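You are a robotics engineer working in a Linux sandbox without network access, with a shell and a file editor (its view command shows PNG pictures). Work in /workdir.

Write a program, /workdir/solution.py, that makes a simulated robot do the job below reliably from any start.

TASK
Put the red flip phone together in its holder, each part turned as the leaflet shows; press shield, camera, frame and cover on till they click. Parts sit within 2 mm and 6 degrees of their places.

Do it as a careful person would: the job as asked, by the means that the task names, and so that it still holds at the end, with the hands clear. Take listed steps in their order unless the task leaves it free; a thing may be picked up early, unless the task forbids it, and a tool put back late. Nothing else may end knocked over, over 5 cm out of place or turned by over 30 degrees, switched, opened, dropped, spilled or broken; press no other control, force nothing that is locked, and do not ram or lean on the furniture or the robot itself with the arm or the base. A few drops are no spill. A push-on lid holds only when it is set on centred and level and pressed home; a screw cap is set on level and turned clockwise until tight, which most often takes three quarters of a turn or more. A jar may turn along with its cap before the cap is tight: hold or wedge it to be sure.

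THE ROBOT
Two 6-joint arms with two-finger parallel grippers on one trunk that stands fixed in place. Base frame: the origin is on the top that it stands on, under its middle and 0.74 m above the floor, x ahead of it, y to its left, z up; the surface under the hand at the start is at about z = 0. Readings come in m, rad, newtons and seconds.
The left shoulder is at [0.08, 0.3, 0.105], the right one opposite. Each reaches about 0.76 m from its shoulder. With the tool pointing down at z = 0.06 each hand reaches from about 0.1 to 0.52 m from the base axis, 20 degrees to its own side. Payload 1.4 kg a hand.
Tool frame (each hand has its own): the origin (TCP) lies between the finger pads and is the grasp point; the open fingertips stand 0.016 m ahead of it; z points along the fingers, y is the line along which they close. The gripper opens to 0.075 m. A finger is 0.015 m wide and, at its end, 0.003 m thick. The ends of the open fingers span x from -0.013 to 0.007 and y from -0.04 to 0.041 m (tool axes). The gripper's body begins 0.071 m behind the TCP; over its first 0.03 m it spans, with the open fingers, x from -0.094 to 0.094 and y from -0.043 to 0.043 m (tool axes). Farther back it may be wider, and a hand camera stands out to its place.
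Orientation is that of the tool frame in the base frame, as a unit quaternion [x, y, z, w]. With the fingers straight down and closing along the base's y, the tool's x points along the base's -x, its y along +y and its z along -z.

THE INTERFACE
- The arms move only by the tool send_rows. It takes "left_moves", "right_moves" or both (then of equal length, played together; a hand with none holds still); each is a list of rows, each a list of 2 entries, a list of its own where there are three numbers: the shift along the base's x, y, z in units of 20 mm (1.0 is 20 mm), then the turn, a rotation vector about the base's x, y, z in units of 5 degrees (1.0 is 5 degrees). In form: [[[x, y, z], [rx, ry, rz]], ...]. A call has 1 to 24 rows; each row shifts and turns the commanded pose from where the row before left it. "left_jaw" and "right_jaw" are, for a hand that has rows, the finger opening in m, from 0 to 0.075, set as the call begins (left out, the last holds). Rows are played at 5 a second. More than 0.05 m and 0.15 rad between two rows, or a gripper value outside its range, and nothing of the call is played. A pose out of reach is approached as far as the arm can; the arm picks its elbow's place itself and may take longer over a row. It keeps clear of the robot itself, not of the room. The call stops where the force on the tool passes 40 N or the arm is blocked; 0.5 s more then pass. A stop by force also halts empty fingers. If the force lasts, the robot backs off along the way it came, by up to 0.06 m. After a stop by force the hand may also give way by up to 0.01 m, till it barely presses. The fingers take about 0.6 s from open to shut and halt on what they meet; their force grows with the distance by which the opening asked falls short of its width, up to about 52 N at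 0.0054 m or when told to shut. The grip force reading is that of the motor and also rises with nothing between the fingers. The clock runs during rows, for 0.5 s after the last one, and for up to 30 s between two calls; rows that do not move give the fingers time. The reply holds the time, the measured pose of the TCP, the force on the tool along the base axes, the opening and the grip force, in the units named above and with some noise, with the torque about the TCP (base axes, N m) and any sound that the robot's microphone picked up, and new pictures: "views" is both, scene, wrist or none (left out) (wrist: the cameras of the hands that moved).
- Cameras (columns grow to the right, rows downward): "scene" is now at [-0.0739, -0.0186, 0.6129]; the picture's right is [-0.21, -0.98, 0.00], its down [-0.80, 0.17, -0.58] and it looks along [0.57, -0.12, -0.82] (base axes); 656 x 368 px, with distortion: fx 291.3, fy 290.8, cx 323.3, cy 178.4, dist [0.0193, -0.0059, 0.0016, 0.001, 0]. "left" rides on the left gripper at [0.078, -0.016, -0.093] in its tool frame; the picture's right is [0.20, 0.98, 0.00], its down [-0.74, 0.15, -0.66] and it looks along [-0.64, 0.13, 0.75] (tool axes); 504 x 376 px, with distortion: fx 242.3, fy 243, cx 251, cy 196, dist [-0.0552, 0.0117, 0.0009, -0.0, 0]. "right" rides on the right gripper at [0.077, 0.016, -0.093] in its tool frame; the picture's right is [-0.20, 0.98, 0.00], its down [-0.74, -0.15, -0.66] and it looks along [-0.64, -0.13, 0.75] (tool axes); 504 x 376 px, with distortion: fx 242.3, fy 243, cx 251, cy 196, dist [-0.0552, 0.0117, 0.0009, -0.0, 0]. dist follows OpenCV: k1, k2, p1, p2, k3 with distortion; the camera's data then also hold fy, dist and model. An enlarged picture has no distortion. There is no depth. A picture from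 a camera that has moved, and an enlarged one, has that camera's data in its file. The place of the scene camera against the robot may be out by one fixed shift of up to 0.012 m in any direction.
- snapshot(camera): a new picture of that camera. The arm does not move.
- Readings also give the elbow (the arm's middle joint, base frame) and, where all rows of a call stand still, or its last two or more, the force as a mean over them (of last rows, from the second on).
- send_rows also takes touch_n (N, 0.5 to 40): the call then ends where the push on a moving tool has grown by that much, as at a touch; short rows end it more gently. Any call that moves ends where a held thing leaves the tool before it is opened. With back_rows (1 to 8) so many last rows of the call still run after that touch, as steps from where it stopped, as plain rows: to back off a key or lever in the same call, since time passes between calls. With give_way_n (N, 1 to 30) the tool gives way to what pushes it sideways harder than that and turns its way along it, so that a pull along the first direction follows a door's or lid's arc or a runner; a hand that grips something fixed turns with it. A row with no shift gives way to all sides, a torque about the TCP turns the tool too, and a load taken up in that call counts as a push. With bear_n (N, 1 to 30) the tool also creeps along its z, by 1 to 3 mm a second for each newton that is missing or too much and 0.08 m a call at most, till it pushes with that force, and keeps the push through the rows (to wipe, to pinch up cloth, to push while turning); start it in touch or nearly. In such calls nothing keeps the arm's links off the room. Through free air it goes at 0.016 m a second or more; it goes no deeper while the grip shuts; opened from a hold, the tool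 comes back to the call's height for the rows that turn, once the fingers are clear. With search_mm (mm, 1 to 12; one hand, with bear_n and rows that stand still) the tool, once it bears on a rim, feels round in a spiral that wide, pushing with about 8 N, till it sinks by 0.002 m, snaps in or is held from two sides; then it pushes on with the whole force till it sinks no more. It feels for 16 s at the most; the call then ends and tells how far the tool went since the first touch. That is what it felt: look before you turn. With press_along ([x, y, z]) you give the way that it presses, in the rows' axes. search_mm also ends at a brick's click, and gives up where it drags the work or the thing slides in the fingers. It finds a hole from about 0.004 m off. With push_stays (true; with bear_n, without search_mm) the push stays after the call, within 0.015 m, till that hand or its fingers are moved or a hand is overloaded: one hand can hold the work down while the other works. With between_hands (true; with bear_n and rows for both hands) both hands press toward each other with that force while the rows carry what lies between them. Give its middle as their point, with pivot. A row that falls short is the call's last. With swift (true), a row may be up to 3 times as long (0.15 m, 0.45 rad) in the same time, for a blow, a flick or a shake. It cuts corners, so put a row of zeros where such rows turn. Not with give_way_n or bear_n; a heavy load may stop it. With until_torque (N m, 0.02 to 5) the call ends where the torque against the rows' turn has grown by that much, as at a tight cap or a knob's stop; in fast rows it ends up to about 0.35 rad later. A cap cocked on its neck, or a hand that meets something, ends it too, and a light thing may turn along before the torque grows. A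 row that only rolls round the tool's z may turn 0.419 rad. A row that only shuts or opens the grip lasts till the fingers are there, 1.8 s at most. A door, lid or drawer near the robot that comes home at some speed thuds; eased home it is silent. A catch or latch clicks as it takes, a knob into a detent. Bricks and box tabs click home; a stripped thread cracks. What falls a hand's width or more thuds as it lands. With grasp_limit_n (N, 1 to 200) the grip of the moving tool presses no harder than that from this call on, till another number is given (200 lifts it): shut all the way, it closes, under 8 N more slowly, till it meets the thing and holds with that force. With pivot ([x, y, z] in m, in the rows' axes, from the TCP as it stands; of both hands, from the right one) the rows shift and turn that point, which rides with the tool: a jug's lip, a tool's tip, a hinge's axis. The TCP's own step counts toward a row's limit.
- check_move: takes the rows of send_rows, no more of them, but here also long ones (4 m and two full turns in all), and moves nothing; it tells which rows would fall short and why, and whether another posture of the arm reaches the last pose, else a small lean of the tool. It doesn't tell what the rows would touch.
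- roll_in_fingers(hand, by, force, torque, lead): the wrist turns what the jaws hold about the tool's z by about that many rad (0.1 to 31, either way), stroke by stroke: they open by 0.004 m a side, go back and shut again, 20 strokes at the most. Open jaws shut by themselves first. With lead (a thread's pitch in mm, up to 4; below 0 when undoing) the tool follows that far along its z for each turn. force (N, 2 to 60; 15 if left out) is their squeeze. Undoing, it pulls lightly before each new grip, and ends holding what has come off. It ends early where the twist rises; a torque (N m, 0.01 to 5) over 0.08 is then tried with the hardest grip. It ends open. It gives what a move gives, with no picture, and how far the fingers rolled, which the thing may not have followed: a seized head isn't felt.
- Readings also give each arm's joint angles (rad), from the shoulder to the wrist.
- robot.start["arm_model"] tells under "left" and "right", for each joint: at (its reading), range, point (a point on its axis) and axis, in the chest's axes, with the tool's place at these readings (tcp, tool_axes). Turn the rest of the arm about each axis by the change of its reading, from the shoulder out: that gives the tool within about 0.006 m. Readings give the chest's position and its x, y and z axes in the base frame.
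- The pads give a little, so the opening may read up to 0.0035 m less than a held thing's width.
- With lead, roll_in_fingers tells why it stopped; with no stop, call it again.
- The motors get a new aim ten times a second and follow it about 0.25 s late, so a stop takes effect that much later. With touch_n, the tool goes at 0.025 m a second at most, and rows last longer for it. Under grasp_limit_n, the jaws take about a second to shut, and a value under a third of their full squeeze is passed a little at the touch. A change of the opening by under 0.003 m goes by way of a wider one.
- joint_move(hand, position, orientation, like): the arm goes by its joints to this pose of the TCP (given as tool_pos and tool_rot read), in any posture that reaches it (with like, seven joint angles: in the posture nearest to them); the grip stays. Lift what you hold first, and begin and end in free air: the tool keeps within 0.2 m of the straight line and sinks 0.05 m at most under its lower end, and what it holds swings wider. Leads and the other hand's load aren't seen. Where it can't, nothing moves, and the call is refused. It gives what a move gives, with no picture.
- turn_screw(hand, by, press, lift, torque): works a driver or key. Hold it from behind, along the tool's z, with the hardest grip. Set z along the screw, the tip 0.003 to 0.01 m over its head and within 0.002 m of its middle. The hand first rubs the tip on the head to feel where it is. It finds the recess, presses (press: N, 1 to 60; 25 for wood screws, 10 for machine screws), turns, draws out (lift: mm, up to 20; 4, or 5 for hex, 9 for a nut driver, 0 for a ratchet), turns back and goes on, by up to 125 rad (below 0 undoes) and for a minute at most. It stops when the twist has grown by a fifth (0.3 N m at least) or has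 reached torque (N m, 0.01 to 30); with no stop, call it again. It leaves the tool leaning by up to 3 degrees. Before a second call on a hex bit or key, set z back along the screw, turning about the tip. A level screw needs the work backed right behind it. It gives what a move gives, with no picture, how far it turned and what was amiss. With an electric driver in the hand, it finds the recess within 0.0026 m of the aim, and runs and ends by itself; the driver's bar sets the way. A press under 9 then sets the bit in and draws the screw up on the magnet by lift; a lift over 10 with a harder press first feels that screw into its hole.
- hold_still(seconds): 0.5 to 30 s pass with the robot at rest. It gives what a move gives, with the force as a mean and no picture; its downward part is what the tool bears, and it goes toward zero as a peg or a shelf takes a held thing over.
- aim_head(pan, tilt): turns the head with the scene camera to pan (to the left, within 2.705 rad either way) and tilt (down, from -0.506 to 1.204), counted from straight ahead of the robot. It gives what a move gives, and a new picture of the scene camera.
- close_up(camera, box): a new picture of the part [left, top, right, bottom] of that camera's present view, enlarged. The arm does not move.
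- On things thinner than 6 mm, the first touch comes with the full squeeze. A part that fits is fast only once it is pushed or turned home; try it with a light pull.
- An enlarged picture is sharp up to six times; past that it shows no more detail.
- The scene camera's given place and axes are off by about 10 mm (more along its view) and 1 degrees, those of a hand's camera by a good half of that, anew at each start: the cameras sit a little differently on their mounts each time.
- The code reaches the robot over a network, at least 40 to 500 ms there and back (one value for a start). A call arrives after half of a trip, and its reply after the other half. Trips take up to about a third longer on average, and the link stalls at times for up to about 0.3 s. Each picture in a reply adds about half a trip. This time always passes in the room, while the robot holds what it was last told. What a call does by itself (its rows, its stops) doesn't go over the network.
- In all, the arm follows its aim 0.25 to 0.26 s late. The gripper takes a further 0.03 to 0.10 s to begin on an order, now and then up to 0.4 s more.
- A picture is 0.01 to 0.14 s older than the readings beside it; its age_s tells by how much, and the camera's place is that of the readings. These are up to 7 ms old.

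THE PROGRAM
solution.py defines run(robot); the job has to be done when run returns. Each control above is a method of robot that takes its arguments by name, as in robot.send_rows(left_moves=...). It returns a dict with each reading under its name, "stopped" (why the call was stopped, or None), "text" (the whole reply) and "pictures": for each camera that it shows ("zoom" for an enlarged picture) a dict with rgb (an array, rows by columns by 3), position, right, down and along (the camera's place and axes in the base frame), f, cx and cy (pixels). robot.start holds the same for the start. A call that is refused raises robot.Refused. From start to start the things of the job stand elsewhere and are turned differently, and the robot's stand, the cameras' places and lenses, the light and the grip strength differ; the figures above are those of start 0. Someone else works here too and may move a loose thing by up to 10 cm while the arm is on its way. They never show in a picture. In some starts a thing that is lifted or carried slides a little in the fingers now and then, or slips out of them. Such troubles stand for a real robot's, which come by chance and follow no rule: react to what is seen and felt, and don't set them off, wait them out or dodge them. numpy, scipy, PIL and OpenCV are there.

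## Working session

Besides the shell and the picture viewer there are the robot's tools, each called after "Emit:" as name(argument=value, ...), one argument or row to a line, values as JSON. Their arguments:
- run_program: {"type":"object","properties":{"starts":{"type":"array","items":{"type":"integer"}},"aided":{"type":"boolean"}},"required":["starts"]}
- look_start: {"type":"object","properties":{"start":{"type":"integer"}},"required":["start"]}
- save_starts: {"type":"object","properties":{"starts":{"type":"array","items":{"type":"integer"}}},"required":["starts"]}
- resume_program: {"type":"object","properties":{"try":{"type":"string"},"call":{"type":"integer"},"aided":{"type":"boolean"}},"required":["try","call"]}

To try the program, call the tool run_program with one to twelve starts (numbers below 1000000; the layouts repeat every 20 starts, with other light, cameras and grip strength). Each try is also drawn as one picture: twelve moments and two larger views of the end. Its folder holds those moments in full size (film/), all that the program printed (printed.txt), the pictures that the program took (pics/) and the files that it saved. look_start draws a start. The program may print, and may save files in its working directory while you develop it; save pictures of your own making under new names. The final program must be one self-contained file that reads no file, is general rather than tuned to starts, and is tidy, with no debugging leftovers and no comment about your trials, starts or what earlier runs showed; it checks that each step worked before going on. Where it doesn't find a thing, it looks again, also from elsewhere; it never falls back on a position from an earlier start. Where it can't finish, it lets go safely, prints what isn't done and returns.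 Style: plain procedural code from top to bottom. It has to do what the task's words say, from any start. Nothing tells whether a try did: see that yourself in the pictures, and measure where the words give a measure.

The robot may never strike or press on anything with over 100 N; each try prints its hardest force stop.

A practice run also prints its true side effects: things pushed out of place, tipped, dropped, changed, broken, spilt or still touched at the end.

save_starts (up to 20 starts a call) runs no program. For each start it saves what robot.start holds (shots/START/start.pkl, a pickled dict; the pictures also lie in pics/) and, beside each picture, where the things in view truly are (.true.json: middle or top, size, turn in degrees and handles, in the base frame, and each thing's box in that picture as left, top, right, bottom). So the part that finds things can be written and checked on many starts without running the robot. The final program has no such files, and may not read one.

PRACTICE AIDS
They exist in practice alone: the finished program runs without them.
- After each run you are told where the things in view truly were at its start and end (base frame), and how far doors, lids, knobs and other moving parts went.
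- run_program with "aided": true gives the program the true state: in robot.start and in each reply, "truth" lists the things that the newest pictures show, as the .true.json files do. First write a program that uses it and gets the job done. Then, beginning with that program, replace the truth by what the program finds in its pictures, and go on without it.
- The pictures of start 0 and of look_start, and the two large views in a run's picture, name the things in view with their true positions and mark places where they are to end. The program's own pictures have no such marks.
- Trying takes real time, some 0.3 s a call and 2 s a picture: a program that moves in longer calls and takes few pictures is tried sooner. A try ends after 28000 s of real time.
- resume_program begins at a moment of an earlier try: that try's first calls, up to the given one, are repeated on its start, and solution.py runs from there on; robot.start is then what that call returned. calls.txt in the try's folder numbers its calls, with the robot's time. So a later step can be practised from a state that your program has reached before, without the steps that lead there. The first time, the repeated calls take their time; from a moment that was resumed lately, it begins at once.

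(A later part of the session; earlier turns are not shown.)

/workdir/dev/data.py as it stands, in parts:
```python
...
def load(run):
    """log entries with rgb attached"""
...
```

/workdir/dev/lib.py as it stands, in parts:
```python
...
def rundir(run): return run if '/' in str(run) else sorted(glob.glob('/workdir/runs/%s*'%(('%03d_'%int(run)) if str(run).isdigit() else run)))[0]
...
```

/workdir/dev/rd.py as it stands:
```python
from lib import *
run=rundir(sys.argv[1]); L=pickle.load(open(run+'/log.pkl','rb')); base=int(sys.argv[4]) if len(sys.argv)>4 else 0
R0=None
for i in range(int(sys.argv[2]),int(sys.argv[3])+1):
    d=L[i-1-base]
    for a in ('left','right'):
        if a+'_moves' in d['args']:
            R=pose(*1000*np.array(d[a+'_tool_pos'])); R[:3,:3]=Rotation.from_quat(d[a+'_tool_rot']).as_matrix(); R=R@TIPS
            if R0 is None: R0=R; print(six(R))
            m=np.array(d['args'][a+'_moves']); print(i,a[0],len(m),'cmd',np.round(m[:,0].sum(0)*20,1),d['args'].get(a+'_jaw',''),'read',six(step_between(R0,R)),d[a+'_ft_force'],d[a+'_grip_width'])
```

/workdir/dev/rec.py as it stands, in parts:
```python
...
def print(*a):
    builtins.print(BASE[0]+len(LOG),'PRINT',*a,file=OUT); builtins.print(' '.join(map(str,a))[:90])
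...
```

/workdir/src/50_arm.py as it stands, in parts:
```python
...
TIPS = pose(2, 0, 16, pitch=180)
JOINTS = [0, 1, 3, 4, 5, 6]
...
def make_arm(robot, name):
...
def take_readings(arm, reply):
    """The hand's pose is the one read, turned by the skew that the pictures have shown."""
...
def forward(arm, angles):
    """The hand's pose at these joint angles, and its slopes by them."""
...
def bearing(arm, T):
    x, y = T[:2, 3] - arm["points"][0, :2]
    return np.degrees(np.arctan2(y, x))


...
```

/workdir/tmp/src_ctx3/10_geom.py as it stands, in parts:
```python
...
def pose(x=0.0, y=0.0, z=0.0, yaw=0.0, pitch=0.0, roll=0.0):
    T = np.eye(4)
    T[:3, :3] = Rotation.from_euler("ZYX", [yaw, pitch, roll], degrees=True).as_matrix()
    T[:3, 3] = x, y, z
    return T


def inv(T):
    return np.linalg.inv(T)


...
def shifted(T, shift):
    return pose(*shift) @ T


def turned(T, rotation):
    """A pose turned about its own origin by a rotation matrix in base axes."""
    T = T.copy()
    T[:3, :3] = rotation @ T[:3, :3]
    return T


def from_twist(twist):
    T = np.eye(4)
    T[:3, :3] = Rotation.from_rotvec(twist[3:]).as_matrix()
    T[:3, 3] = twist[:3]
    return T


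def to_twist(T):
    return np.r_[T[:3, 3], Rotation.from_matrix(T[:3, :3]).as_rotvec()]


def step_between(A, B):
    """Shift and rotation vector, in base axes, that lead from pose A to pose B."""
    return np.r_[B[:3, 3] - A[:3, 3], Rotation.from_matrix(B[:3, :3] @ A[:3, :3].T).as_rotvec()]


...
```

View /workdir/tmp/a.png

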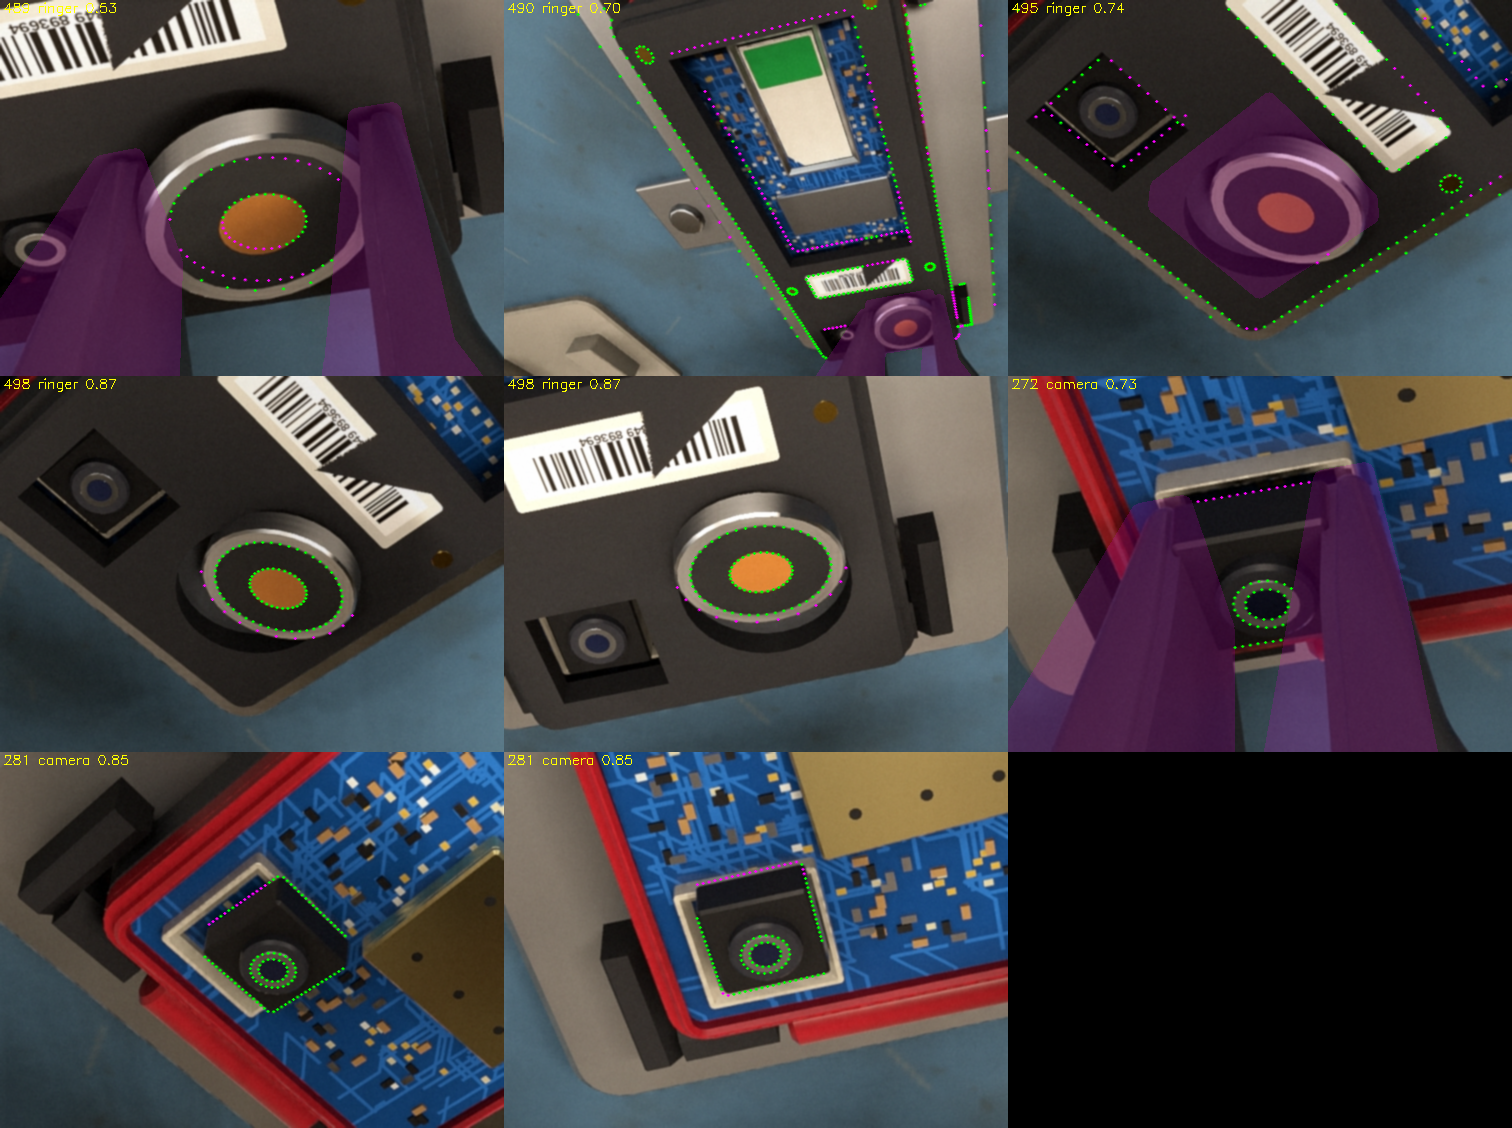

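```bash
cd /workdir/dev && cat > grips.py <<'E'
from lib import *
import re
def vals(l): return [float(x) for x in re.findall(r'-?\d+\.\d+',l)]
def P(v): return from_twist(np.r_[v[1:4],np.radians(v[4:7])])
for run in sorted(glob.glob('/workdir/runs/%s*'%sys.argv[1])):
    Ls=open(run+'/out.txt').readlines(); print(run[-11:])
    for i,l in enumerate(Ls):
        if l.split()[1:2]==['shut']:
            v=vals(l); H=[]
            for m in Ls[i+1:]:
                w=m.split()[1:2]
                if w in(['shut'],['result']): break
                if w==['held']: H.append(vals(m))
            t=to_twist(inv(P(v)))
            print(l.split()[0],'w%.1f'%v[0],'pre %.1f %.1f %.1f p%.1f'%(*t[:3],np.degrees(t[4])),*['| %.2f: %.1f %.1f %.1f r%.1f p%.1f y%.1f'%tuple(h[:7]) for h in H[:1]+H[-1:]],len(H))
E
python3 grips.py 020
```

```text
020_start13
35 w51.7 pre -3.4 0.6 3.8 p-3.7 | 0.83: -4.2 -0.0 2.4 r-0.2 p-3.6 y0.3 | 0.86: -4.3 -0.0 2.4 r-0.3 p-3.5 y0.2 7
73 w41.2 pre -3.4 -0.3 1.4 p-4.2 | 0.89: -3.4 0.1 1.2 r0.4 p-3.9 y-0.2 | 1.00: -3.1 0.2 0.7 r0.2 p-4.2 y-0.2 9
114 w45.4 pre -5.5 -0.0 -0.8 p-4.4 | 0.79: -4.2 0.2 -0.8 r0.2 p-4.3 y-0.1 | 0.71: -4.1 0.3 -1.1 r0.7 p-4.4 y-0.1 9
161 w22.3 pre -4.0 0.8 0.4 p-8.0 | 0.75: -3.0 0.2 0.6 r0.2 p-8.6 y2.3 | 0.77: -1.7 -0.0 -0.4 r-1.4 p-8.1 y1.0 8
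220 w10.1 pre -2.4 0.0 1.5 p-8.2 | 1.00: -6.8 1.0 1.0 r0.1 p-7.9 y-0.9 | 0.73: -5.8 0.6 -0.1 r0.1 p-7.3 y0.5 18
330 w14.7 pre -3.7 0.8 -1.3 p-4.0 | 0.97: -3.7 0.4 -1.9 r0.1 p-3.5 y1.6 | 0.97: -3.9 0.3 -1.9 r-1.0 p-2.4 y0.9 9
412 w51.2 pre 0.5 0.6 1.5 p-4.3 | 0.67: 2.3 0.1 2.2 r-0.3 p-4.1 y-0.2 | 0.62: 2.4 0.2 2.1 r0.5 p-4.4 y-0.1 4
464 w18.9 pre -2.4 -0.1 0.2 p-12.0 | 0.54: -7.7 0.4 0.4 r0.2 p-12.0 y1.9 | 0.50: -7.9 0.5 0.7 r1.4 p-11.9 y1.8 9
940 w33.2 pre -4.3 -0.3 1.9 p-3.8 | 0.95: -3.5 0.1 1.4 r0.5 p-4.2 y0.4 | 0.99: -3.2 0.1 1.0 r0.5 p-4.4 y0.4 6
973 w51.7 pre -2.9 0.3 0.9 p-4.0 | 0.85: -3.5 0.2 -0.7 r0.8 p-3.7 y-0.0 | 0.97: -2.7 0.3 -1.5 r2.0 p-3.6 y0.2 6
020_start15
31 w51.6 pre 2.2 -0.1 4.0 p-0.3 | 0.72: 1.6 -0.0 3.5 r-6.2 p0.3 y-179.9 | 0.72: 1.6 -0.0 3.5 r-6.2 p0.3 y-179.9 1
59 w51.6 pre -2.8 -0.1 3.8 p-9.8 | 0.77: -3.1 0.0 3.3 r-0.0 p-10.1 y0.2 | 0.81: -3.1 0.0 3.2 r-0.0 p-10.1 y0.2 5
90 w41.2 pre -4.0 0.4 0.5 p-4.0 | 0.85: -3.9 -0.0 -0.7 r-3.6 p-3.7 y0.0 | 0.89: -3.5 0.1 1.3 r-2.5 p-3.1 y-0.2 10
135 w46.1 pre -4.0 1.1 -1.0 p-4.4 | 0.67: -3.4 0.2 -2.2 r0.1 p-4.3 y-0.3 | 0.67: -3.3 0.4 -2.4 r-0.0 p-4.6 y-0.2 11
204 w11.6 pre -4.6 0.1 1.0 p-14.0 0
/020_start2
31 w51.7 pre 3.6 0.3 3.7 p-0.0 | 0.83: 3.3 -0.0 3.6 r6.8 p-0.3 y179.6 | 0.83: 3.3 -0.0 3.6 r6.8 p-0.3 y179.6 1
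/020_start9
35 w51.8 pre -4.7 -0.3 3.1 p-3.7 0
51 w51.8 pre -3.2 -0.5 3.6 p-4.0 | 0.82: -2.5 -0.0 3.0 r-0.2 p-4.1 y0.1 | 0.79: -2.5 0.1 10.2 r0.1 p-3.1 y0.1 8
94 w41.3 pre -4.0 -0.1 0.7 p-6.0 | 0.92: -3.5 0.1 0.6 r-0.1 p-5.5 y-0.1 | 1.00: -3.3 0.1 0.3 r-0.1 p-5.6 y-0.1 7
136 w45.4 pre -3.8 -0.8 -0.8 p-8.1 | 0.75: -2.6 0.2 -0.8 r0.6 p-7.9 y-0.1 | 0.73: -2.2 0.4 -1.4 r0.3 p-8.2 y-0.1 6
171 w22.1 pre -6.0 -0.1 0.5 p-4.0 | 0.79: -6.5 0.7 0.6 r0.1 p-4.3 y-2.6 | 0.74: -6.7 0.4 0.8 r1.9 p-4.8 y-0.9 6
267 w10.6 pre -2.9 0.5 1.1 p-4.2 | 0.90: -3.0 0.1 2.1 r0.1 p-4.3 y-8.0 | 0.96: -3.3 0.5 2.9 r0.3 p-4.3 y3.4 8
325 w14.1 pre -4.2 0.6 -1.3 p-4.5 | 0.96: -5.5 0.3 -2.0 r-0.0 p-3.7 y2.2 | 0.96: -5.5 0.2 -2.4 r-0.9 p-1.8 y1.6 16
411 w51.2 pre 3.1 0.4 1.4 p-4.6 | 0.70: 3.8 -0.0 1.3 r-0.2 p-4.7 y-0.2 | 0.68: 3.8 0.1 1.4 r-0.0 p-4.5 y-0.2 7
451 w18.9 pre -2.5 0.3 0.3 p-4.2 | 1.00: -1.3 0.0 0.5 r0.2 p-4.2 y-0.4 | 0.92: -1.4 0.1 0.4 r0.8 p-6.2 y-0.4 16
517 w33.3 pre -4.5 -0.2 2.1 p-4.0 | 0.97: -4.4 0.0 1.6 r0.7 p-4.1 y-0.0 | 0.99: -4.2 -0.1 1.0 r0.8 p-5.6 y0.0 8
556 w51.5 pre -4.3 0.3 0.6 p-8.1 | 0.87: -4.9 0.1 -0.6 r-0.4 p-8.0 y0.1 | 0.87: -4.9 0.1 -0.6 r-0.4 p-8.0 y0.1 1
```

```bash
cd /workdir/dev; python3 rd.py 020_start13 218 221; python3 rd.py 020_start13 462 465; python3 rd.py 020_start15 202 206; grep -v " held " ../runs/020_start15/out.txt | cut -c1-130 | awk '$1>185 || $1<1' | head -40; grep -v " held " ../runs/020_start2/out.txt | cut -c1-250 | awk '$1>30 && $1<40'
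```

```text
[427.50 -139.96 16.00 | 0.92 -10.33 1.61]
218 r 11 cmd [-0.6 -1.3 -3.2]  read [0.00 0.00 0.00 | 0.00 0.00 0.00] [-0.3, -1.3, 2.6] 0.0288
220 r 6 cmd [0.  0.  1.2] 0.0 read [-0.86 -0.36 -2.40 | -0.22 0.23 -0.13] [-0.1, -0.2, -0.7] 0.0101
221 r 7 cmd [ 0.   0.  45.4]  read [1.13 0.30 43.10 | 0.00 -0.11 -0.00] [-0.1, -0.2, -2.2] 0.0101
[429.23 -238.40 15.50 | -0.34 -14.36 1.38]
462 r 11 cmd [-0.2 -0.5 -1.9]  read [0.00 0.00 0.00 | 0.00 0.00 0.00] [-0.7, -1.3, 3.0] 0.038
464 r 6 cmd [0.  0.  1.2] 0.0 read [-0.73 -0.63 -1.40 | -0.12 0.11 -0.01] [0.3, -0.2, -0.1] 0.0189
465 r 7 cmd [ 0.   0.  44.9]  read [0.40 -0.93 41.50 | -0.11 -0.00 -0.01] [0.1, 0.2, -3.7] 0.0189
[465.16 -2.64 17.60 | 0.92 -14.13 2.30]
202 r 11 cmd [-0.3  0.2 -0.5]  read [0.00 0.00 0.00 | 0.00 0.00 0.00] [7.8, 6.1, 1.6] 0.0412
204 r 6 cmd [0.  0.  1.2] 0.0 read [0.97 -1.10 1.41 | -0.38 -0.24 0.30] [-2.6, -2.7, -3.4] 0.0116
205 r 3 cmd [0.  0.  1.2] 0.0176 read [3.89 1.07 6.14 | 0.21 -1.04 0.36] [3.2, 1.4, 1.8] 0.0177
206 r 7 cmd [ 0.   0.  45.3]  read [4.65 1.10 51.05 | 0.32 -1.26 0.38] [-4.7, -3.2, -0.4] 0.0177
192 result 0.79 [0.56 -0.47 -0.08 | -0.77 -0.31 0.10] 0.60
192 == done board wall 401 cpu 32 sim 269.3
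195 on rest 0.91 [471.48 -4.43 14.35 | -1.27 -0.00 2.22] 1.00
195 grasp right 0.00 [-4.50 0.00 0.40 | 0.00 -14.00 0.00]
195 pick 10.00 [24.94 0.27 -34.32 | -2.31 -2.00 -1.14] Fz-4 s1.00
197 pick 10.00 [0.62 4.38 6.49 | 0.55 -1.39 1.03] Fz1 s0.82
199 pick 10.00 [1.06 -0.01 1.68 | 0.41 0.15 0.45] Fz2 s0.86
199 pick 0.00 [1.06 -0.01 -8.32 | 0.41 0.15 0.45] Fz2 s0.86
201 pick 0.00 [-0.47 0.39 -0.74 | 0.24 -0.08 0.31] Fz0 s0.80
203 pick 0.00 [0.14 -0.08 -0.56 | 0.12 0.05 0.12] Fz2 s0.82
204 shut 11.60 [4.26 -0.08 -2.06 | 0.13 14.05 0.11] Fz-3 s0.82
204 PRINT shield: the fingers have not shut on the shield
208 on rest 0.58 [468.71 -1.73 16.57 | 0.22 0.46 2.61] 0.04
208 alone 0.35 [495.15 4.38 -2.19 | -0.20 -0.48 2.56]
217 rest 0.77 [358.52 303.26 0.00 | 0.00 0.00 -10.00]
217 rest 0.71 [451.55 -112.45 0.00 | 0.00 0.00 2.00]
217 lead 0.50 [409.60 62.40 6.00 | 0.00 0.00 90.00]
220 on rest 0.27 [374.62 30.00 12.16 | -6.03 8.34 93.29] 0.54
220 alone 0.59 [414.56 101.58 -0.28 | -4.69 3.31 90.94]
220 grasp right 0.00 [-4.50 0.00 0.40 | 0.00 -22.00 0.00]
220 pick 10.00 [3.64 37.23 -48.00 | 7.95 0.09 0.55] Fz2 s0.59
222 pick 10.00 [16.68 31.75 -14.37 | 2.59 -2.15 2.35] Fz24 s0.48
224 PRINT shield: the shield is no longer where it was
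226    ! send_rows ["right hand out of reach, approached as far as the arm can: row 5 (row 5: the arm can't take that pose from th
226 PRINT FAILED shield
Traceback (most recent call last):
  File "solution.py", line 1157, in fit_part
    advance(job, name)
    ~~~~~~~^^^^^^^^^^^
  File "solution.py", line 1236, in advance
    dump(job,name); _advance(job,name)
                    ~~~~~~~~^^^^^^^^^^
  File "solution.py", line 1137, in advance
    fetch(job, name)
    ~~~~~^^^^^^^^^^^
  File "solution.py", line 914, in fetch
    pick_up(job, arm, name, *seen, grasp if abs(wrap(yaw_of(grasp) - yaw_of(plan[1]))) < 90 else plan[1])
    ~~~~~~~^^^^^^^^^^^^^^^^^^^^^^^^^^^^^^^^^^^^^^^^^^^^^^^^^^^^^^^^^^^^^^^^^^^^^^^^^^^^^^^^^^^^^^^^^^^^^^
  File "solution.py", line 933, in pick_up
    raise Mishap(f"the {name} is no longer where it was")
31 shut 51.70 [3.30 0.35 -3.98 | -6.55 0.02 -179.77] Fz-0 s0.85
33 put down 0.00 [132.04 -402.56 2.23 | 0.00 0.00 15.00]
36    ! send_rows ["right hand out of reach, approached as far as the arm can: row 3 (row 3: the arm would meet the robot's body; short by 0.006 m and 0.017 rad)"]
36 PRINT housing: the arm fell short
37 put down 0.00 [132.04 -402.56 2.23 | 0.00 0.00 15.00]
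39    ! send_rows ["right hand out of reach, approached as far as the arm can: row 7 (row 7: the arm would meet the robot's body; short by 0.006 m and 0.0 rad)"]
39 PRINT housing: the arm fell short
```

```bash
cd /workdir && grep -v " held \| pick \| touch \| rest " runs/020_start9/out.txt | cut -c1-90 | awk '$1>50 && $1<565' | awk '!($2=="set" && $6>9 && $3<7)' | head -100
```

```text
51 shut 51.80 [2.93 0.51 -3.86 | -0.11 3.95 0.01] Fz2 s0.88
69 set 2.00 [0.44 0.19 4.01 | 0.41 -0.04 -0.11] 0.49 Fz2 s0.89
72 set 2.00 [-0.42 -0.35 1.25 | 0.09 0.60 0.02] 0.44 Fz3 s0.91
75 set 2.00 [-0.38 -0.39 0.41 | -0.27 -0.29 0.17] 0.55 Fz5 s0.92
84 result 0.81 [-0.49 -0.35 0.03 | 0.01 0.29 0.16] 0.57
84 == done housing wall 198 cpu 20 sim 129.1
87 grasp left 0.00 [-4.00 0.00 0.80 | 0.00 -6.00 0.00]
94 shut 41.30 [3.88 0.10 -1.15 | -0.11 6.02 -0.20] Fz1 s0.94
100 set 7.82 [15.11 -12.17 38.72 | -0.07 0.01 1.39] 15.63 Fz-3 s0.81
103 set 7.65 [-3.65 3.94 7.23 | 1.17 0.54 -1.19] 4.63 Fz2 s0.84
106 set 7.73 [0.16 -1.28 16.68 | 0.04 -0.03 -0.27] 1.44 Fz2 s0.88
109 set 7.94 [1.32 -0.21 6.30 | -0.13 0.08 0.09] 1.36 Fz2 s0.83
112 set 7.95 [0.48 0.72 6.38 | -0.02 0.06 -0.00] 0.73 Fz1 s0.84
115 set 7.92 [0.02 -0.05 8.39 | -0.03 -0.19 -0.16] 0.14 Fz2 s0.83
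123 result 1.00 [0.09 0.03 0.12 | 0.06 -0.33 -0.12] 0.14
123 == done key mat wall 275 cpu 25 sim 184.6
125 grasp left 0.00 [-4.00 0.00 -1.30 | 0.00 -8.00 0.00]
136 shut 45.40 [3.85 0.82 0.25 | -0.02 8.07 0.33] Fz1 s0.81
150 set 3.04 [-0.42 -0.23 3.80 | 0.09 0.04 0.14] 0.48 Fz3 s0.86
153 set 3.05 [0.11 -0.30 3.30 | 0.33 0.02 0.07] 0.36 Fz6 s0.86
161 result 0.70 [0.30 0.07 -0.05 | -1.79 0.09 -0.09] 0.33
161 == done board wall 350 cpu 29 sim 237.9
164 grasp right 0.00 [-4.50 0.00 0.40 | 0.00 -4.00 0.00]
171 shut 22.10 [5.95 0.19 -0.87 | 0.04 3.95 0.47] Fz-0 s0.86
185 set 1.40 [1.80 -0.32 -0.64 | -1.36 0.31 -0.59] 1.92 Fz1 s0.71
188 set 1.40 [-0.33 -0.13 0.51 | 0.02 0.07 -0.49] 0.43 Fz2 s0.75
197 result 0.75 [-2.29 0.00 1.30 | 0.93 1.62 -1.06] 2.52
206    ! send_rows ['heard: snap']
206 nudge 0.00 [8.29 -0.05 0.00 | 0.00 0.00 0.00] Fz5 s0.78
207 slid 0.00 [6.20 -0.73 -0.10 | -0.11 0.00 -0.01] Fz1 s0.78
214 result 0.75 [-2.02 -0.03 0.56 | -0.21 -1.23 -1.43] 2.32
227 PRINT shield: the fingertips do not get onto the shield
234 result 0.75 [-1.98 -0.04 0.56 | 0.05 -1.05 -1.37] 2.26
247 nudge 0.00 [7.98 0.53 0.00 | 0.00 0.00 0.00] Fz10 s0.80
248 slid 0.00 [2.87 -2.36 -0.24 | -0.23 0.82 0.17] Fz4 s0.80
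255 result 0.48 [-0.70 -0.24 -1.24 | 0.94 -1.77 -0.91] 0.89
255 == done shield wall 518 cpu 39 sim 389.7
258 grasp right 0.00 [-3.50 0.00 1.50 | 0.00 -4.00 0.00]
267 shut 10.60 [2.83 -0.48 -1.36 | -0.08 4.21 0.14] Fz1 s0.94
281 set 2.00 [0.75 -1.28 1.57 | -0.07 0.12 -1.36] 1.41 Fz1 s0.76
284 set 2.00 [0.02 0.36 2.57 | 0.02 -0.02 -1.31] 0.49 Fz2 s0.77
287 set 2.00 [1.29 0.20 3.70 | 0.20 -0.19 0.91] 1.38 Fz1 s0.77
290 set 2.00 [-0.30 -0.45 -0.99 | 0.09 0.10 0.41] 0.49 Fz5 s0.75
298 result 0.93 [-3.20 -0.24 0.72 | -3.27 14.42 0.53] 3.46
307 nudge 0.00 [9.20 3.16 0.00 | 0.00 0.00 0.00] Fz6 s0.80
308    ! send_rows ['heard: snap']
308 slid 0.00 [5.73 0.44 -0.72 | -0.58 0.26 0.04] Fz2 s0.80
315 result 0.76 [-0.43 -0.22 0.46 | -2.58 2.02 0.81] 0.51
315 == done camera wall 645 cpu 46 sim 477.9
318 grasp right 0.00 [-4.00 0.00 -1.30 | 0.00 -4.00 0.00]
325 shut 14.10 [4.31 -0.60 0.98 | 0.08 4.45 -0.07] Fz-0 s0.95
339 set 4.47 [-0.73 -0.65 3.52 | 0.33 -0.60 -0.22] 0.76 Fz3 s0.74
342 set 4.05 [0.74 -0.07 3.01 | 0.27 -0.33 -0.20] 0.76 Fz4 s0.74
345 set 4.02 [-0.01 -0.66 3.04 | 0.31 0.06 0.10] 0.69 Fz8 s0.75
348 set 4.27 [-0.40 -0.64 3.37 | -0.15 -0.41 0.09] 0.66 Fz6 s0.75
351 set 4.16 [-0.07 1.14 3.05 | 0.31 -0.17 0.02] 1.14 Fz6 s0.75
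354 set 3.94 [0.65 0.88 2.82 | 0.25 0.29 0.00] 0.88 Fz7 s0.75
357 set 3.92 [0.20 -1.00 2.88 | -0.04 0.05 0.25] 1.06 Fz6 s0.77
360 set 4.08 [-1.76 -0.14 3.18 | -0.08 -0.04 0.29] 1.80 Fz4 s0.75
363 set 4.00 [1.80 0.50 2.98 | 0.32 0.02 -0.00] 1.80 Fz1 s0.74
366 set 4.27 [-0.35 -1.76 3.15 | -0.15 -0.09 0.14] 1.79 Fz8 s0.78
369 set 4.54 [-0.23 2.29 2.79 | -0.14 -0.60 -0.08] 2.31 Fz1 s0.77
372 set 4.60 [-0.69 0.37 3.59 | 0.33 -0.34 0.23] 0.72 Fz10 s0.75
380 result 0.99 [-1.87 -0.39 1.30 | -0.41 4.60 1.85] 2.16
388 nudge 0.00 [7.87 5.03 0.00 | 0.00 0.00 0.00] Fz10 s0.81
389 slid 0.00 [7.66 3.30 -0.10 | -0.39 -0.21 0.31] Fz-0 s0.81
396 result 0.95 [0.55 0.41 0.28 | -0.73 1.00 0.04] 0.55
396 == done sim wall 852 cpu 54 sim 588.1
404 lead 0.82 [264.36 -223.78 6.00 | 0.00 0.00 -15.00]
406 alone 0.89 [255.94 -209.61 1.54 | -0.81 -1.19 -17.67]
406 grasp right 0.00 [2.00 0.00 2.00 | 0.00 -4.00 0.00]
411 shut 51.20 [-3.19 -0.41 -1.16 | 0.16 4.58 0.25] Fz0 s0.73
425 set 1.50 [-0.41 -0.40 1.13 | -0.93 -0.71 -0.14] 0.53 Fz3 s0.80
428 set 1.50 [-0.34 -0.17 1.20 | 0.22 -0.48 -0.41] 0.56 Fz6 s0.76
431 set 1.50 [0.43 0.03 1.96 | -0.01 -0.35 0.03] 0.44 Fz2 s0.83
432    ! send_rows ['heard: snap']
442 result 0.62 [0.04 0.15 -0.45 | 0.02 -0.35 -0.06] 0.20
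442 == done frame wall 940 cpu 68 sim 650.8
444 grasp right 0.00 [-2.50 0.00 0.80 | 0.00 -4.00 0.00]
451 shut 18.90 [2.43 -0.30 -0.51 | -0.27 4.17 0.38] Fz2 s0.99
462 set 4.10 [-2.12 -2.38 3.31 | -0.90 1.14 -0.40] 2.38 Fz7 s0.68
465 set 4.10 [1.85 0.84 3.29 | -0.05 0.25 -0.49] 1.85 Fz6 s0.70
468 set 4.10 [-1.89 0.82 3.24 | -0.27 0.58 -0.34] 1.89 Fz9 s0.71
471 set 4.10 [2.17 -0.38 3.46 | -0.07 -0.07 -0.21] 2.17 Fz8 s0.72
474 set 4.10 [-3.02 -1.59 3.48 | -0.64 0.54 0.04] 3.02 Fz7 s0.69
477 set 4.10 [1.94 1.24 7.54 | -0.09 0.30 -0.09] 1.94 Fz0 s0.71
480 set 4.10 [-1.11 -0.19 3.91 | -0.03 0.33 -0.03] 1.11 Fz0 s0.70
483 set 4.10 [1.57 0.84 6.66 | 0.35 -0.21 0.06] 1.57 Fz1 s0.71
486 set 4.10 [-0.45 -1.24 3.69 | -0.04 0.28 0.03] 1.24 Fz7 s0.71
489 set 4.10 [-1.14 -0.77 3.62 | -0.42 0.20 0.26] 1.14 Fz6 s0.70
492 set 4.10 [-0.80 0.19 3.69 | 0.22 0.16 -0.09] 0.80 Fz7 s0.70
495 set 4.10 [0.93 1.11 3.61 | -0.24 0.00 0.02] 1.11 Fz6 s0.69
498 set 4.10 [0.10 -0.01 3.65 | 0.11 0.06 -0.10] 0.10 Fz7 s0.70
506 result 0.78 [-0.55 -0.22 0.50 | -0.32 1.10 -0.00] 0.55
506 == done ringer wall 1078 cpu 73 sim 732.1
508 grasp right 0.00 [-4.00 0.00 2.20 | 0.00 -4.00 0.00]
517 shut 33.30 [4.38 0.20 -2.44 | 0.06 3.98 0.33] Fz-0 s0.97
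525 set 6.00 [-1.02 -0.60 8.25 | -0.50 -0.06 -0.86] 1.28 Fz1 s0.77
528 set 6.00 [0.49 0.11 7.42 | -0.14 -0.01 -0.65] 0.69 Fz1 s0.72
531 set 6.00 [-1.78 -2.11 6.13 | -0.26 0.45 -0.13] 2.17 Fz8 s0.76
```

```bash
cd /workdir/dev && cat > noise.py <<'E'
from lib import *
class R_: pass
def table(run):
    run=rundir(run); L=pickle.load(open(run+'/log.pkl','rb')); st=int(run.split('start')[-1].split('_')[0])
    r=R_(); r.start=pickle.load(open('/workdir/shots/%d/start.pkl'%(st%20),'rb')); A={n:make_arm(r,n) for n in ('left','right')}
    C={n:A[n]['hand']@inv(TIPS) for n in A}; seg={n:0 for n in A}; rows=[]
    for i,d in enumerate(L,1):
        for a in A:
            if a+'_moves' not in d['args']: continue
            arm=A[a]; take_readings(arm,d); m=np.array(d['args'][a+'_moves'])
            if d.get('stopped') or 'out of reach' in d['text']: C[a]=arm['hand']@inv(TIPS); seg[a]+=1; continue
            for s,t in m: C[a]=shifted(turned(C[a],Rotation.from_rotvec(np.radians(5*t)).as_matrix()),20*s); C[a][:3,3]=np.round(C[a][:3,3],1)
            q=np.array(d[a+'_joint angles'])[JOINTS]; T,J=forward(arm,q)
            F=np.array(d[a+'_ft_force']); M=1000*np.array(d[a+'_wrist_torque'])+np.cross((arm['hand']@inv(TIPS))[:3,3]-arm['hand'][:3,3],F)
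            e=step_between(arm['hand'],C[a]@TIPS)
            kind='settle' if len(m)>=11 and abs(m[-1,0,2]+0.05)<0.003 else 'jaw' if a+'_jaw' in d['args'] and len(m)<8 else 'other'
            rows.append(dict(i=i,a=a,seg=seg[a],q=q,J=J,e=e,dq=np.linalg.solve(J,e),tau=-J.T@np.r_[F,M]/1000,kind=kind,hand=arm['hand'],F=F,t=d['clock'],C=C[a]@TIPS,m=m,arm=arm))
    return rows
if __name__=='__main__':
  for run in sys.argv[1:]:
    R=[r for r in table(run) if r['a']=='right']; print(run,len(R))
    dq=np.diff([r['dq'] for r in R],axis=0)*1000; tau=np.diff([r['tau'] for r in R],axis=0); ok=np.diff([r['seg'] for r in R])==0
    ok&=np.linalg.norm(np.diff([r['hand'][:3,3] for r in R],axis=0),axis=1)<50
    c=[(dq[ok,j]@tau[ok,j])/(tau[ok,j]@tau[ok,j]) for j in range(6)]; print('mrad/Nm',np.round(c,2),'tau pct',np.percentile([r['tau'] for r in R],[5,50,95],axis=0).T.round(2).tolist())
    res=dq-tau*c; print('res mrad',res[ok].std(0)/1.41)
    X=np.array([r['J']@x/1000 for r,x in zip(R[1:],res)]); B=[pose(yaw=bearing(r['arm'],r['hand']))[:3,:3] for r in R[1:]]
    X=np.array([np.r_[x[:3]@b,np.degrees(x[3:]@b)] for x,b in zip(X,B)])
    for k in ('settle','jaw','other'):
        s=ok&np.array([r['kind']==k for r in R[1:]]); print(k,s.sum(),'mean',X[s].mean(0),'sd',X[s].std(0)/1.41,'max',np.abs(X[s]).max(0))
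    print('lag1',[round(np.corrcoef(X[ok][1:,j],X[ok][:-1,j])[0,1],2) for j in range(6)])
E
python3 noise.py 020_start13 020_start9 020_start15
```

```text
020_start13 267
mrad/Nm [ 0.12 -0.32 -0.28 -1.69  9.7   7.38] tau pct [[-0.41, 0.05, 0.52], [-1.45, 0.72, 2.7], [-2.65, 1.03, 3.18], [-2.44, 0.67, 2.43], [-0.16, 0.01, 0.17], [-0.34, -0.1, 0.27]]
res mrad [1.33 4.1  8.35 6.29 3.63 5.91]
settle 115 mean [ 0.28 -0.26 -0.14 -0.09 -0.04  0.12] sd [0.98 0.73 1.23 0.2  0.22 0.18] max [4.73 3.62 5.91 0.98 1.1  0.87]
jaw 26 mean [-0.67 -0.04 -0.08 -0.06  0.16  0.23] sd [1.07 0.42 1.52 0.17 0.26 0.19] max [3.44 1.18 5.03 0.45 1.07 0.83]
other 105 mean [-0.06  0.34  0.36  0.15  0.02 -0.18] sd [1.26 0.81 1.43 0.2  0.29 0.45] max [5.88 4.61 5.88 0.94 1.19 1.93]
lag1 [np.float64(-0.37), np.float64(-0.1), np.float64(-0.24), np.float64(0.09), np.float64(-0.35), np.float64(-0.34)]
020_start9 207
mrad/Nm [ 0.73 -0.05 -0.32 -0.45  9.13 11.61] tau pct [[-0.42, 0.09, 0.61], [-1.24, 0.47, 3.19], [-2.38, 0.52, 3.23], [-2.07, 0.15, 1.85], [-0.16, 0.03, 0.2], [-0.24, -0.04, 0.18]]
res mrad [1.55 3.86 6.95 6.31 4.02 5.97]
settle 101 mean [ 0.17 -0.23 -0.3  -0.09 -0.01  0.08] sd [1.   0.85 1.08 0.21 0.21 0.21] max [5.5  5.66 4.31 1.09 0.88 0.94]
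jaw 22 mean [-0.62  0.08  0.5   0.04  0.11  0.16] sd [0.75 0.4  1.3  0.13 0.15 0.19] max [3.2  1.39 4.41 0.39 0.82 0.74]
other 63 mean [ 0.19  0.49  0.65  0.16 -0.02 -0.22] sd [1.61 0.78 1.87 0.24 0.3  0.49] max [7.63 3.09 5.68 1.36 1.03 1.77]
lag1 [np.float64(-0.4), np.float64(-0.07), np.float64(-0.32), np.float64(-0.09), np.float64(-0.34), np.float64(-0.28)]
020_start15 55
mrad/Nm [ 2.37  1.28  1.39 -1.22 32.42  6.92] tau pct [[-0.3, 0.06, 0.82], [-1.6, 0.45, 5.28], [-1.99, 0.52, 3.87], [-2.28, -0.02, 2.42], [-0.28, -0.04, 0.13], [-0.39, -0.03, 0.22]]
res mrad [ 1.6  15.24 28.06 25.52  4.04  7.44]
settle 16 mean [ 4.44  0.14  0.67 -0.01 -1.04  0.3 ] sd [7.12 0.97 2.13 0.2  1.58 0.47] max [36.06  3.47  8.11  0.65  8.35  2.4 ]
jaw 9 mean [-0.07  0.03  0.44  0.08  0.12 -0.23] sd [1.31 0.48 2.14 0.15 0.48 0.14] max [4.01 1.5  6.87 0.48 1.72 0.55]
other 18 mean [-0.2   0.33 -0.6   0.1   0.07 -0.03] sd [0.88 0.99 1.41 0.24 0.42 0.47] max [4.27 3.03 7.93 0.77 1.69 1.47]
lag1 [np.float64(0.36), np.float64(-0.21), np.float64(0.03), np.float64(-0.28), np.float64(0.17), np.float64(-0.14)]
```

```bash
cd /workdir/dev && cat > n2.py <<'E'
from noise import *
run=sys.argv[1]; L=pickle.load(open(rundir(run)+'/log.pkl','rb'))
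for r in table(run):
    if int(sys.argv[2])<=r['i']<=int(sys.argv[3]):
        B=pose(yaw=bearing(r['arm'],r['hand']))[:3,:3]; d=L[r['i']-1]
        print(r['i'],'%-6s'%r['kind'],'z%5.1f'%r['hand'][2,3],'cmdz %5.1f'%(r['m'][:,0,2].sum()*20),'e %5.1f %5.1f %5.1f'%tuple(r['e'][:3]@B),'dq',' '.join('%5.1f'%x for x in r['dq'][:4]*1000),'F %5.1f %5.1f %5.1f'%tuple(r['F']@B),'My %.2f'%(np.array(d[r['a']+'_wrist_torque'])@B)[1])
E
python3 n2.py 020_start13 211 276; python3 n2.py 020_start13 455 492
```

```text
211 other  z 57.5 cmdz   5.1 e   0.5   0.6   1.8 dq  -1.4  -5.8   4.4  -2.8 F  -3.5   0.0  -2.6 My 0.00
212 other  z 57.3 cmdz  -1.4 e   1.8   1.8   0.5 dq   7.9  -8.4  10.4 -16.5 F   6.8  -0.5   2.0 My 0.05
214 settle z 29.5 cmdz -28.1 e   2.3  -0.8   0.2 dq   0.1   1.1  -2.5  -6.5 F   2.2  -0.2   1.0 My 0.04
216 settle z 19.4 cmdz -12.7 e   0.8  -1.7  -2.4 dq  -0.9  -2.4  13.2 -18.7 F  -0.7  -0.7   2.7 My 0.04
218 settle z 16.0 cmdz  -3.2 e   0.2  -1.3  -2.2 dq  -0.1  -2.2  12.2 -15.3 F  -0.8  -1.1   2.6 My 0.03
220 jaw    z 13.6 cmdz   1.2 e   1.2  -1.3   1.4 dq  -0.9  -7.0   4.9  -8.6 F  -0.2  -0.1  -0.7 My 0.03
221 other  z 59.1 cmdz  45.4 e  -0.9  -1.1   1.2 dq  -0.0  -7.7   6.7  -2.5 F  -0.2  -0.1  -2.2 My -0.03
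223 other  z 59.1 cmdz  -3.1 e  -1.4  -1.8  -2.0 dq  -0.2  -4.2  15.2  -5.4 F  -6.2  -0.4  -1.3 My -0.01
226 settle z 38.3 cmdz -18.2 e   0.9  -0.7   0.6 dq   3.3  -8.8  13.0 -13.9 F   6.2  -0.5   1.7 My 0.05
229 settle z 39.9 cmdz   2.8 e   1.5  -0.2   1.8 dq   4.3 -19.0  26.4 -25.4 F   9.8  -0.2   2.4 My 0.05
232 settle z 31.2 cmdz -10.3 e   0.3  -0.8   0.2 dq   2.2  -9.8  16.3 -14.5 F   4.3  -0.5   2.1 My 0.04
235 settle z 28.9 cmdz  -2.4 e   3.2  -0.8   0.1 dq   1.4  -6.2  10.4 -21.5 F   3.1  -0.9   0.7 My 0.04
238 settle z 29.3 cmdz  -0.0 e   1.6  -1.0  -0.3 dq   0.6  -9.4  18.0 -21.6 F   2.9   0.1   1.5 My 0.07
241 settle z 29.1 cmdz   0.0 e   1.9  -0.9  -0.1 dq   0.5  -8.2  15.0 -20.3 F  -1.6   0.9  -0.1 My 0.04
244 settle z 28.8 cmdz   0.0 e   4.3  -0.8   0.2 dq   1.5  -1.8   2.3 -19.4 F   8.4  -1.1   5.4 My 0.10
247 settle z 28.9 cmdz  -0.0 e   1.5  -1.0   0.1 dq   2.1  -7.8  13.1 -17.3 F   7.6   0.9   1.0 My 0.07
250 settle z 29.4 cmdz   0.6 e   0.7  -1.2   0.2 dq   0.4 -10.4  17.5 -17.5 F   9.1  -0.2   3.2 My 0.02
253 settle z 29.5 cmdz  -0.0 e   3.0  -0.1   0.1 dq   3.6  -5.2   8.5 -19.1 F   8.6   0.1   4.2 My 0.11
256 settle z 29.1 cmdz  -0.0 e   1.7  -0.6   0.5 dq   3.1  -3.1   3.1  -9.4 F   9.1  -0.9   3.4 My 0.06
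259 settle z 30.4 cmdz   0.0 e   1.0  -0.8  -0.8 dq   2.1  -5.3  12.2 -14.9 F   0.7   0.9   0.4 My 0.05
262 settle z 28.7 cmdz  -1.9 e   1.9  -0.5  -1.1 dq   1.6  -9.2  20.6 -24.7 F   8.7  -0.7   6.5 My 0.10
265 settle z 28.5 cmdz  -0.0 e   3.5  -1.1  -0.9 dq   0.9  -7.1  16.0 -27.3 F   8.2  -0.9   7.2 My 0.08
268 settle z 36.8 cmdz  11.7 e   2.5  -0.2   2.5 dq   3.8  -5.3  -0.8  -8.4 F  10.5  -0.3   1.3 My 0.04
271 settle z 29.7 cmdz  -7.7 e   2.5  -0.1   1.9 dq   3.7 -10.1  10.4 -17.9 F  10.2  -0.9   1.2 My 0.09
274 jaw    z 33.7 cmdz   1.2 e  -2.1  -0.0  -0.9 dq   1.6  -7.7  17.0  -6.8 F  -1.5   0.5  -0.9 My -0.03
275 other  z 58.8 cmdz  25.3 e  -1.5   0.5  -0.9 dq   2.8  -0.1   3.3   2.2 F -10.2  -1.0  -3.0 My -0.01
276 other  z 56.1 cmdz  -2.8 e  -1.3   1.6  -1.3 dq   0.9  -1.9   8.4  -1.0 F  -6.8  -0.9  -1.6 My -0.04
455 other  z117.1 cmdz  62.0 e  -2.9   0.2   0.5 dq  -6.6 -10.1   7.7   3.6 F   3.7  -0.1   1.3 My -0.05
456 jaw    z 52.0 cmdz -59.5 e   3.9   0.6   3.7 dq   3.5   5.7 -22.8   9.7 F   1.4  -0.1   1.9 My 0.09
458 settle z 31.4 cmdz -25.3 e   0.9  -0.8  -1.0 dq  -0.0  -5.9  12.9 -17.5 F   1.6   0.6   2.0 My 0.05
460 settle z 18.1 cmdz -15.2 e   0.6  -1.8  -2.9 dq   0.7  -0.3  12.8 -19.1 F  -0.4   0.3   2.0 My 0.04
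462 settle z 15.5 cmdz  -1.9 e   0.7  -1.8  -2.1 dq  -2.5  -0.9  10.4 -16.1 F  -0.9  -1.2   3.0 My 0.09
464 jaw    z 14.1 cmdz   1.2 e   1.6  -1.3   0.5 dq  -1.9  -2.9   2.6  -8.5 F   0.3  -0.2  -0.1 My 0.02
465 other  z 57.0 cmdz  44.9 e   0.5  -0.8   2.3 dq  -0.8  -6.0  -0.7  -0.2 F   0.1   0.2  -3.7 My -0.01
467 other  z 60.3 cmdz  -1.0 e  -1.3  -0.9  -2.1 dq   2.2   2.2   3.9   2.4 F -10.9  -0.1  -2.9 My -0.06
470 settle z 40.4 cmdz -14.9 e   2.0  -0.5   2.9 dq   1.7 -13.7  13.8 -17.5 F  10.0   0.1   1.2 My 0.04
473 settle z 45.9 cmdz   5.5 e   2.3  -0.6   2.9 dq   0.8 -12.4  11.8 -17.2 F  10.9  -0.7   1.7 My 0.03
476 settle z 37.9 cmdz  -9.4 e   1.3  -0.6   1.5 dq   2.6 -13.2  18.4 -20.0 F   5.2   0.7  -0.4 My 0.04
479 settle z 39.8 cmdz  -0.0 e   1.1  -0.6  -0.4 dq   1.4  -8.3  16.9 -19.1 F   4.2  -0.2   1.2 My 0.04
482 settle z 36.4 cmdz  -3.6 e   1.9  -0.5  -0.6 dq   4.3 -11.8  24.0 -27.8 F   4.2   0.2   3.0 My 0.10
485 settle z 36.7 cmdz  -0.0 e   1.0  -0.7  -0.9 dq   1.9 -11.6  24.8 -25.0 F   8.3  -0.2   5.7 My 0.11
488 settle z 36.9 cmdz  -0.0 e   1.3  -0.4  -1.1 dq   2.1 -10.8  24.3 -26.5 F   8.5  -0.7   5.5 My 0.11
491 jaw    z 37.4 cmdz   1.2 e   0.3  -0.0  -0.4 dq   4.0  -8.6  17.0 -15.6 F   6.5   0.5   2.9 My 0.06
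492 other  z 58.8 cmdz  21.6 e  -2.2  -1.9  -0.2 dq   0.1  -6.1  10.9  -0.7 F -10.4   0.2  -2.5 My -0.04
```

```bash
cd /workdir/dev && python3 n2.py 018_start13 2 17 | cut -c1-110;  python3 n2.py 018_start13 66 90 | cut -c1-110; cat > n3.py <<'E'
from noise import *
X=[];Y=[]
for run in ('020_start13','020_start9','020_start15'):
    for a in ('left','right'):
        R=[r for r in table(run) if r['a']==a]
        for p,r in zip(R,R[1:]):
            if r['kind']=='jaw' and p['seg']==r['seg'] and np.abs(r['m'][:,0].sum(0)).max()<0.1:
                B=pose(yaw=bearing(r['arm'],r['hand']))[:3,:3]
                X.append(np.r_[p['e'][:3]@B,p['F']@B,r['m'][:,0,2].sum()*20,len(r['m'])]); Y.append(step_between(p['hand'],r['hand'])[:3]@B)
X=np.array(X);Y=np.array(Y)
for s in (X[:,6]>0,X[:,6]==0):
    print(s.sum(),'sd',Y[s].std(0),'mean',Y[s].mean(0))
    for j in range(3):
        A=np.c_[X[s][:,[j,j+3]],np.ones(s.sum())]; c=np.linalg.lstsq(A,Y[s,j],rcond=None)[0]; print(j,c,(Y[s,j]-A@c).std().round(2))
E
python3 n3.py
```

```text
2 other  z 59.3 cmdz   0.0 e   1.8  -0.5   0.2 dq   1.3  -6.4   8.3 -13.6 F   1.9  -0.4   1.6 My 0.01
3 other  z 56.9 cmdz  -0.5 e   2.5  -0.7   2.1 dq   0.3  -4.8  -1.7  -6.6 F   8.1  -0.1   1.0 My 0.03
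4 other  z 57.7 cmdz  -0.5 e   1.5  -1.0   0.8 dq  -0.3  -5.9   5.3  -9.7 F   1.1   0.3  -1.0 My 0.05
5 other  z 57.8 cmdz  -0.5 e   1.4  -0.7   0.2 dq   0.5  -6.3   8.2 -12.2 F   0.0   0.5  -0.7 My 0.08
6 other  z 57.7 cmdz  -0.5 e   1.3  -0.5  -0.2 dq   1.0  -6.6  10.4 -13.9 F   1.4   0.0   0.1 My 0.00
7 other  z 56.9 cmdz  -0.5 e   0.9  -0.5   0.1 dq   0.2  -6.5   9.1 -11.2 F  -2.7  -0.9  -1.0 My 0.06
8 other  z 56.6 cmdz  -0.5 e   0.7  -0.4  -0.1 dq   1.3  -6.2   9.4 -10.6 F   2.5   0.1   2.0 My 0.04
9 other  z 56.0 cmdz  -0.5 e   1.5   0.2   0.0 dq   2.0  -3.9   5.5 -10.2 F   5.5   0.1   1.4 My 0.03
10 other  z 54.2 cmdz  -0.5 e   2.6  -0.4   1.3 dq   0.9  -4.4   0.8  -9.4 F   6.5  -1.0   0.7 My 0.05
11 other  z 54.1 cmdz  -0.5 e   2.4  -0.9   0.9 dq  -0.2  -5.3   3.7 -11.6 F  -0.6  -0.4  -1.0 My 0.05
12 other  z 53.4 cmdz  -0.5 e   2.0  -1.5   1.1 dq  -1.5  -3.9   0.9  -7.4 F   5.7  -0.3   1.0 My 0.07
13 other  z 53.2 cmdz  -0.5 e   1.5  -0.4   0.8 dq   1.2  -6.0   5.4  -9.6 F  -2.0   0.3  -1.8 My 0.02
14 other  z 53.1 cmdz  -0.5 e   1.4  -0.5   0.4 dq   0.8  -6.4   7.6 -11.5 F   0.7   0.6   0.0 My 0.03
15 other  z 53.1 cmdz  -0.5 e   1.3   0.0  -0.1 dq   2.3  -6.4   9.7 -13.4 F  -0.4   0.2   0.1 My 0.02
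16 other  z 53.1 cmdz  -0.5 e   1.3   0.0  -0.6 dq   2.3  -6.3  11.4 -15.3 F  -0.6  -0.0  -0.2 My 0.05
17 other  z 57.9 cmdz   7.0 e  -1.7   0.4   1.6 dq   3.2  -5.2   1.6   6.4 F  -2.6   1.2  -3.3 My -0.03
66 jaw    z 59.4 cmdz   0.0 e   0.8  -0.2   0.1 dq   1.7  -5.6   7.7  -9.3 F   6.5   0.1   0.7 My 0.02
67 other  z 59.4 cmdz   0.0 e   0.8  -0.2   0.1 dq   1.7  -5.6   7.7  -9.3 F   6.1  -0.5   1.4 My 0.05
68 other  z 61.1 cmdz   0.0 e   0.8  -0.4  -1.6 dq   0.7  -6.6  16.0 -17.9 F   1.7  -1.3   2.1 My 0.07
69 other  z 60.9 cmdz   0.0 e   0.1  -0.4  -1.4 dq   0.8  -6.5  15.1 -14.3 F   1.7  -0.9   2.1 My 0.06
70 jaw    z 59.6 cmdz   0.0 e   0.8  -0.9  -0.1 dq  -0.5  -6.9  10.5 -12.2 F  -3.7  -0.4  -1.3 My 0.03
71 jaw    z 59.6 cmdz   0.0 e   0.6  -0.9  -0.1 dq   0.1  -6.2   9.4 -10.5 F  -0.1  -0.1  -0.4 My 0.06
72 jaw    z 60.0 cmdz   0.0 e  -0.8  -0.0  -0.5 dq   2.6  -5.8  10.6  -6.4 F   0.1   0.2  -0.5 My -0.01
73 other  z 60.0 cmdz   0.0 e  -0.8  -0.0  -0.5 dq   2.6  -5.8  10.6  -6.4 F  -0.4   0.0   0.4 My -0.04
74 jaw    z 60.7 cmdz   0.0 e  -1.4  -0.6  -1.2 dq   0.5  -6.4  14.4  -8.2 F  -1.6   0.9   0.4 My -0.03
75 other  z 60.7 cmdz   0.0 e  -1.4  -0.6  -1.2 dq   0.4  -6.6  14.7  -8.2 F  -2.4  -0.4   0.4 My 0.00
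68 sd [1.32 0.85 1.22] mean [0.22 0.17 0.33]
0 [0.03 0.13 0.14] 1.18
1 [-0.04 -0.32 -0.19] 0.69
2 [0.29 0.18 0.12] 1.14
35 sd [1.62 0.55 1.7 ] mean [ 1.24 -0.01  1.34]
0 [ 1.24 -0.06 -0.7 ] 1.06
1 [ 0.22 -0.05 -0.03] 0.45
2 [ 0.94 -0.07 -0.65] 1.37
```

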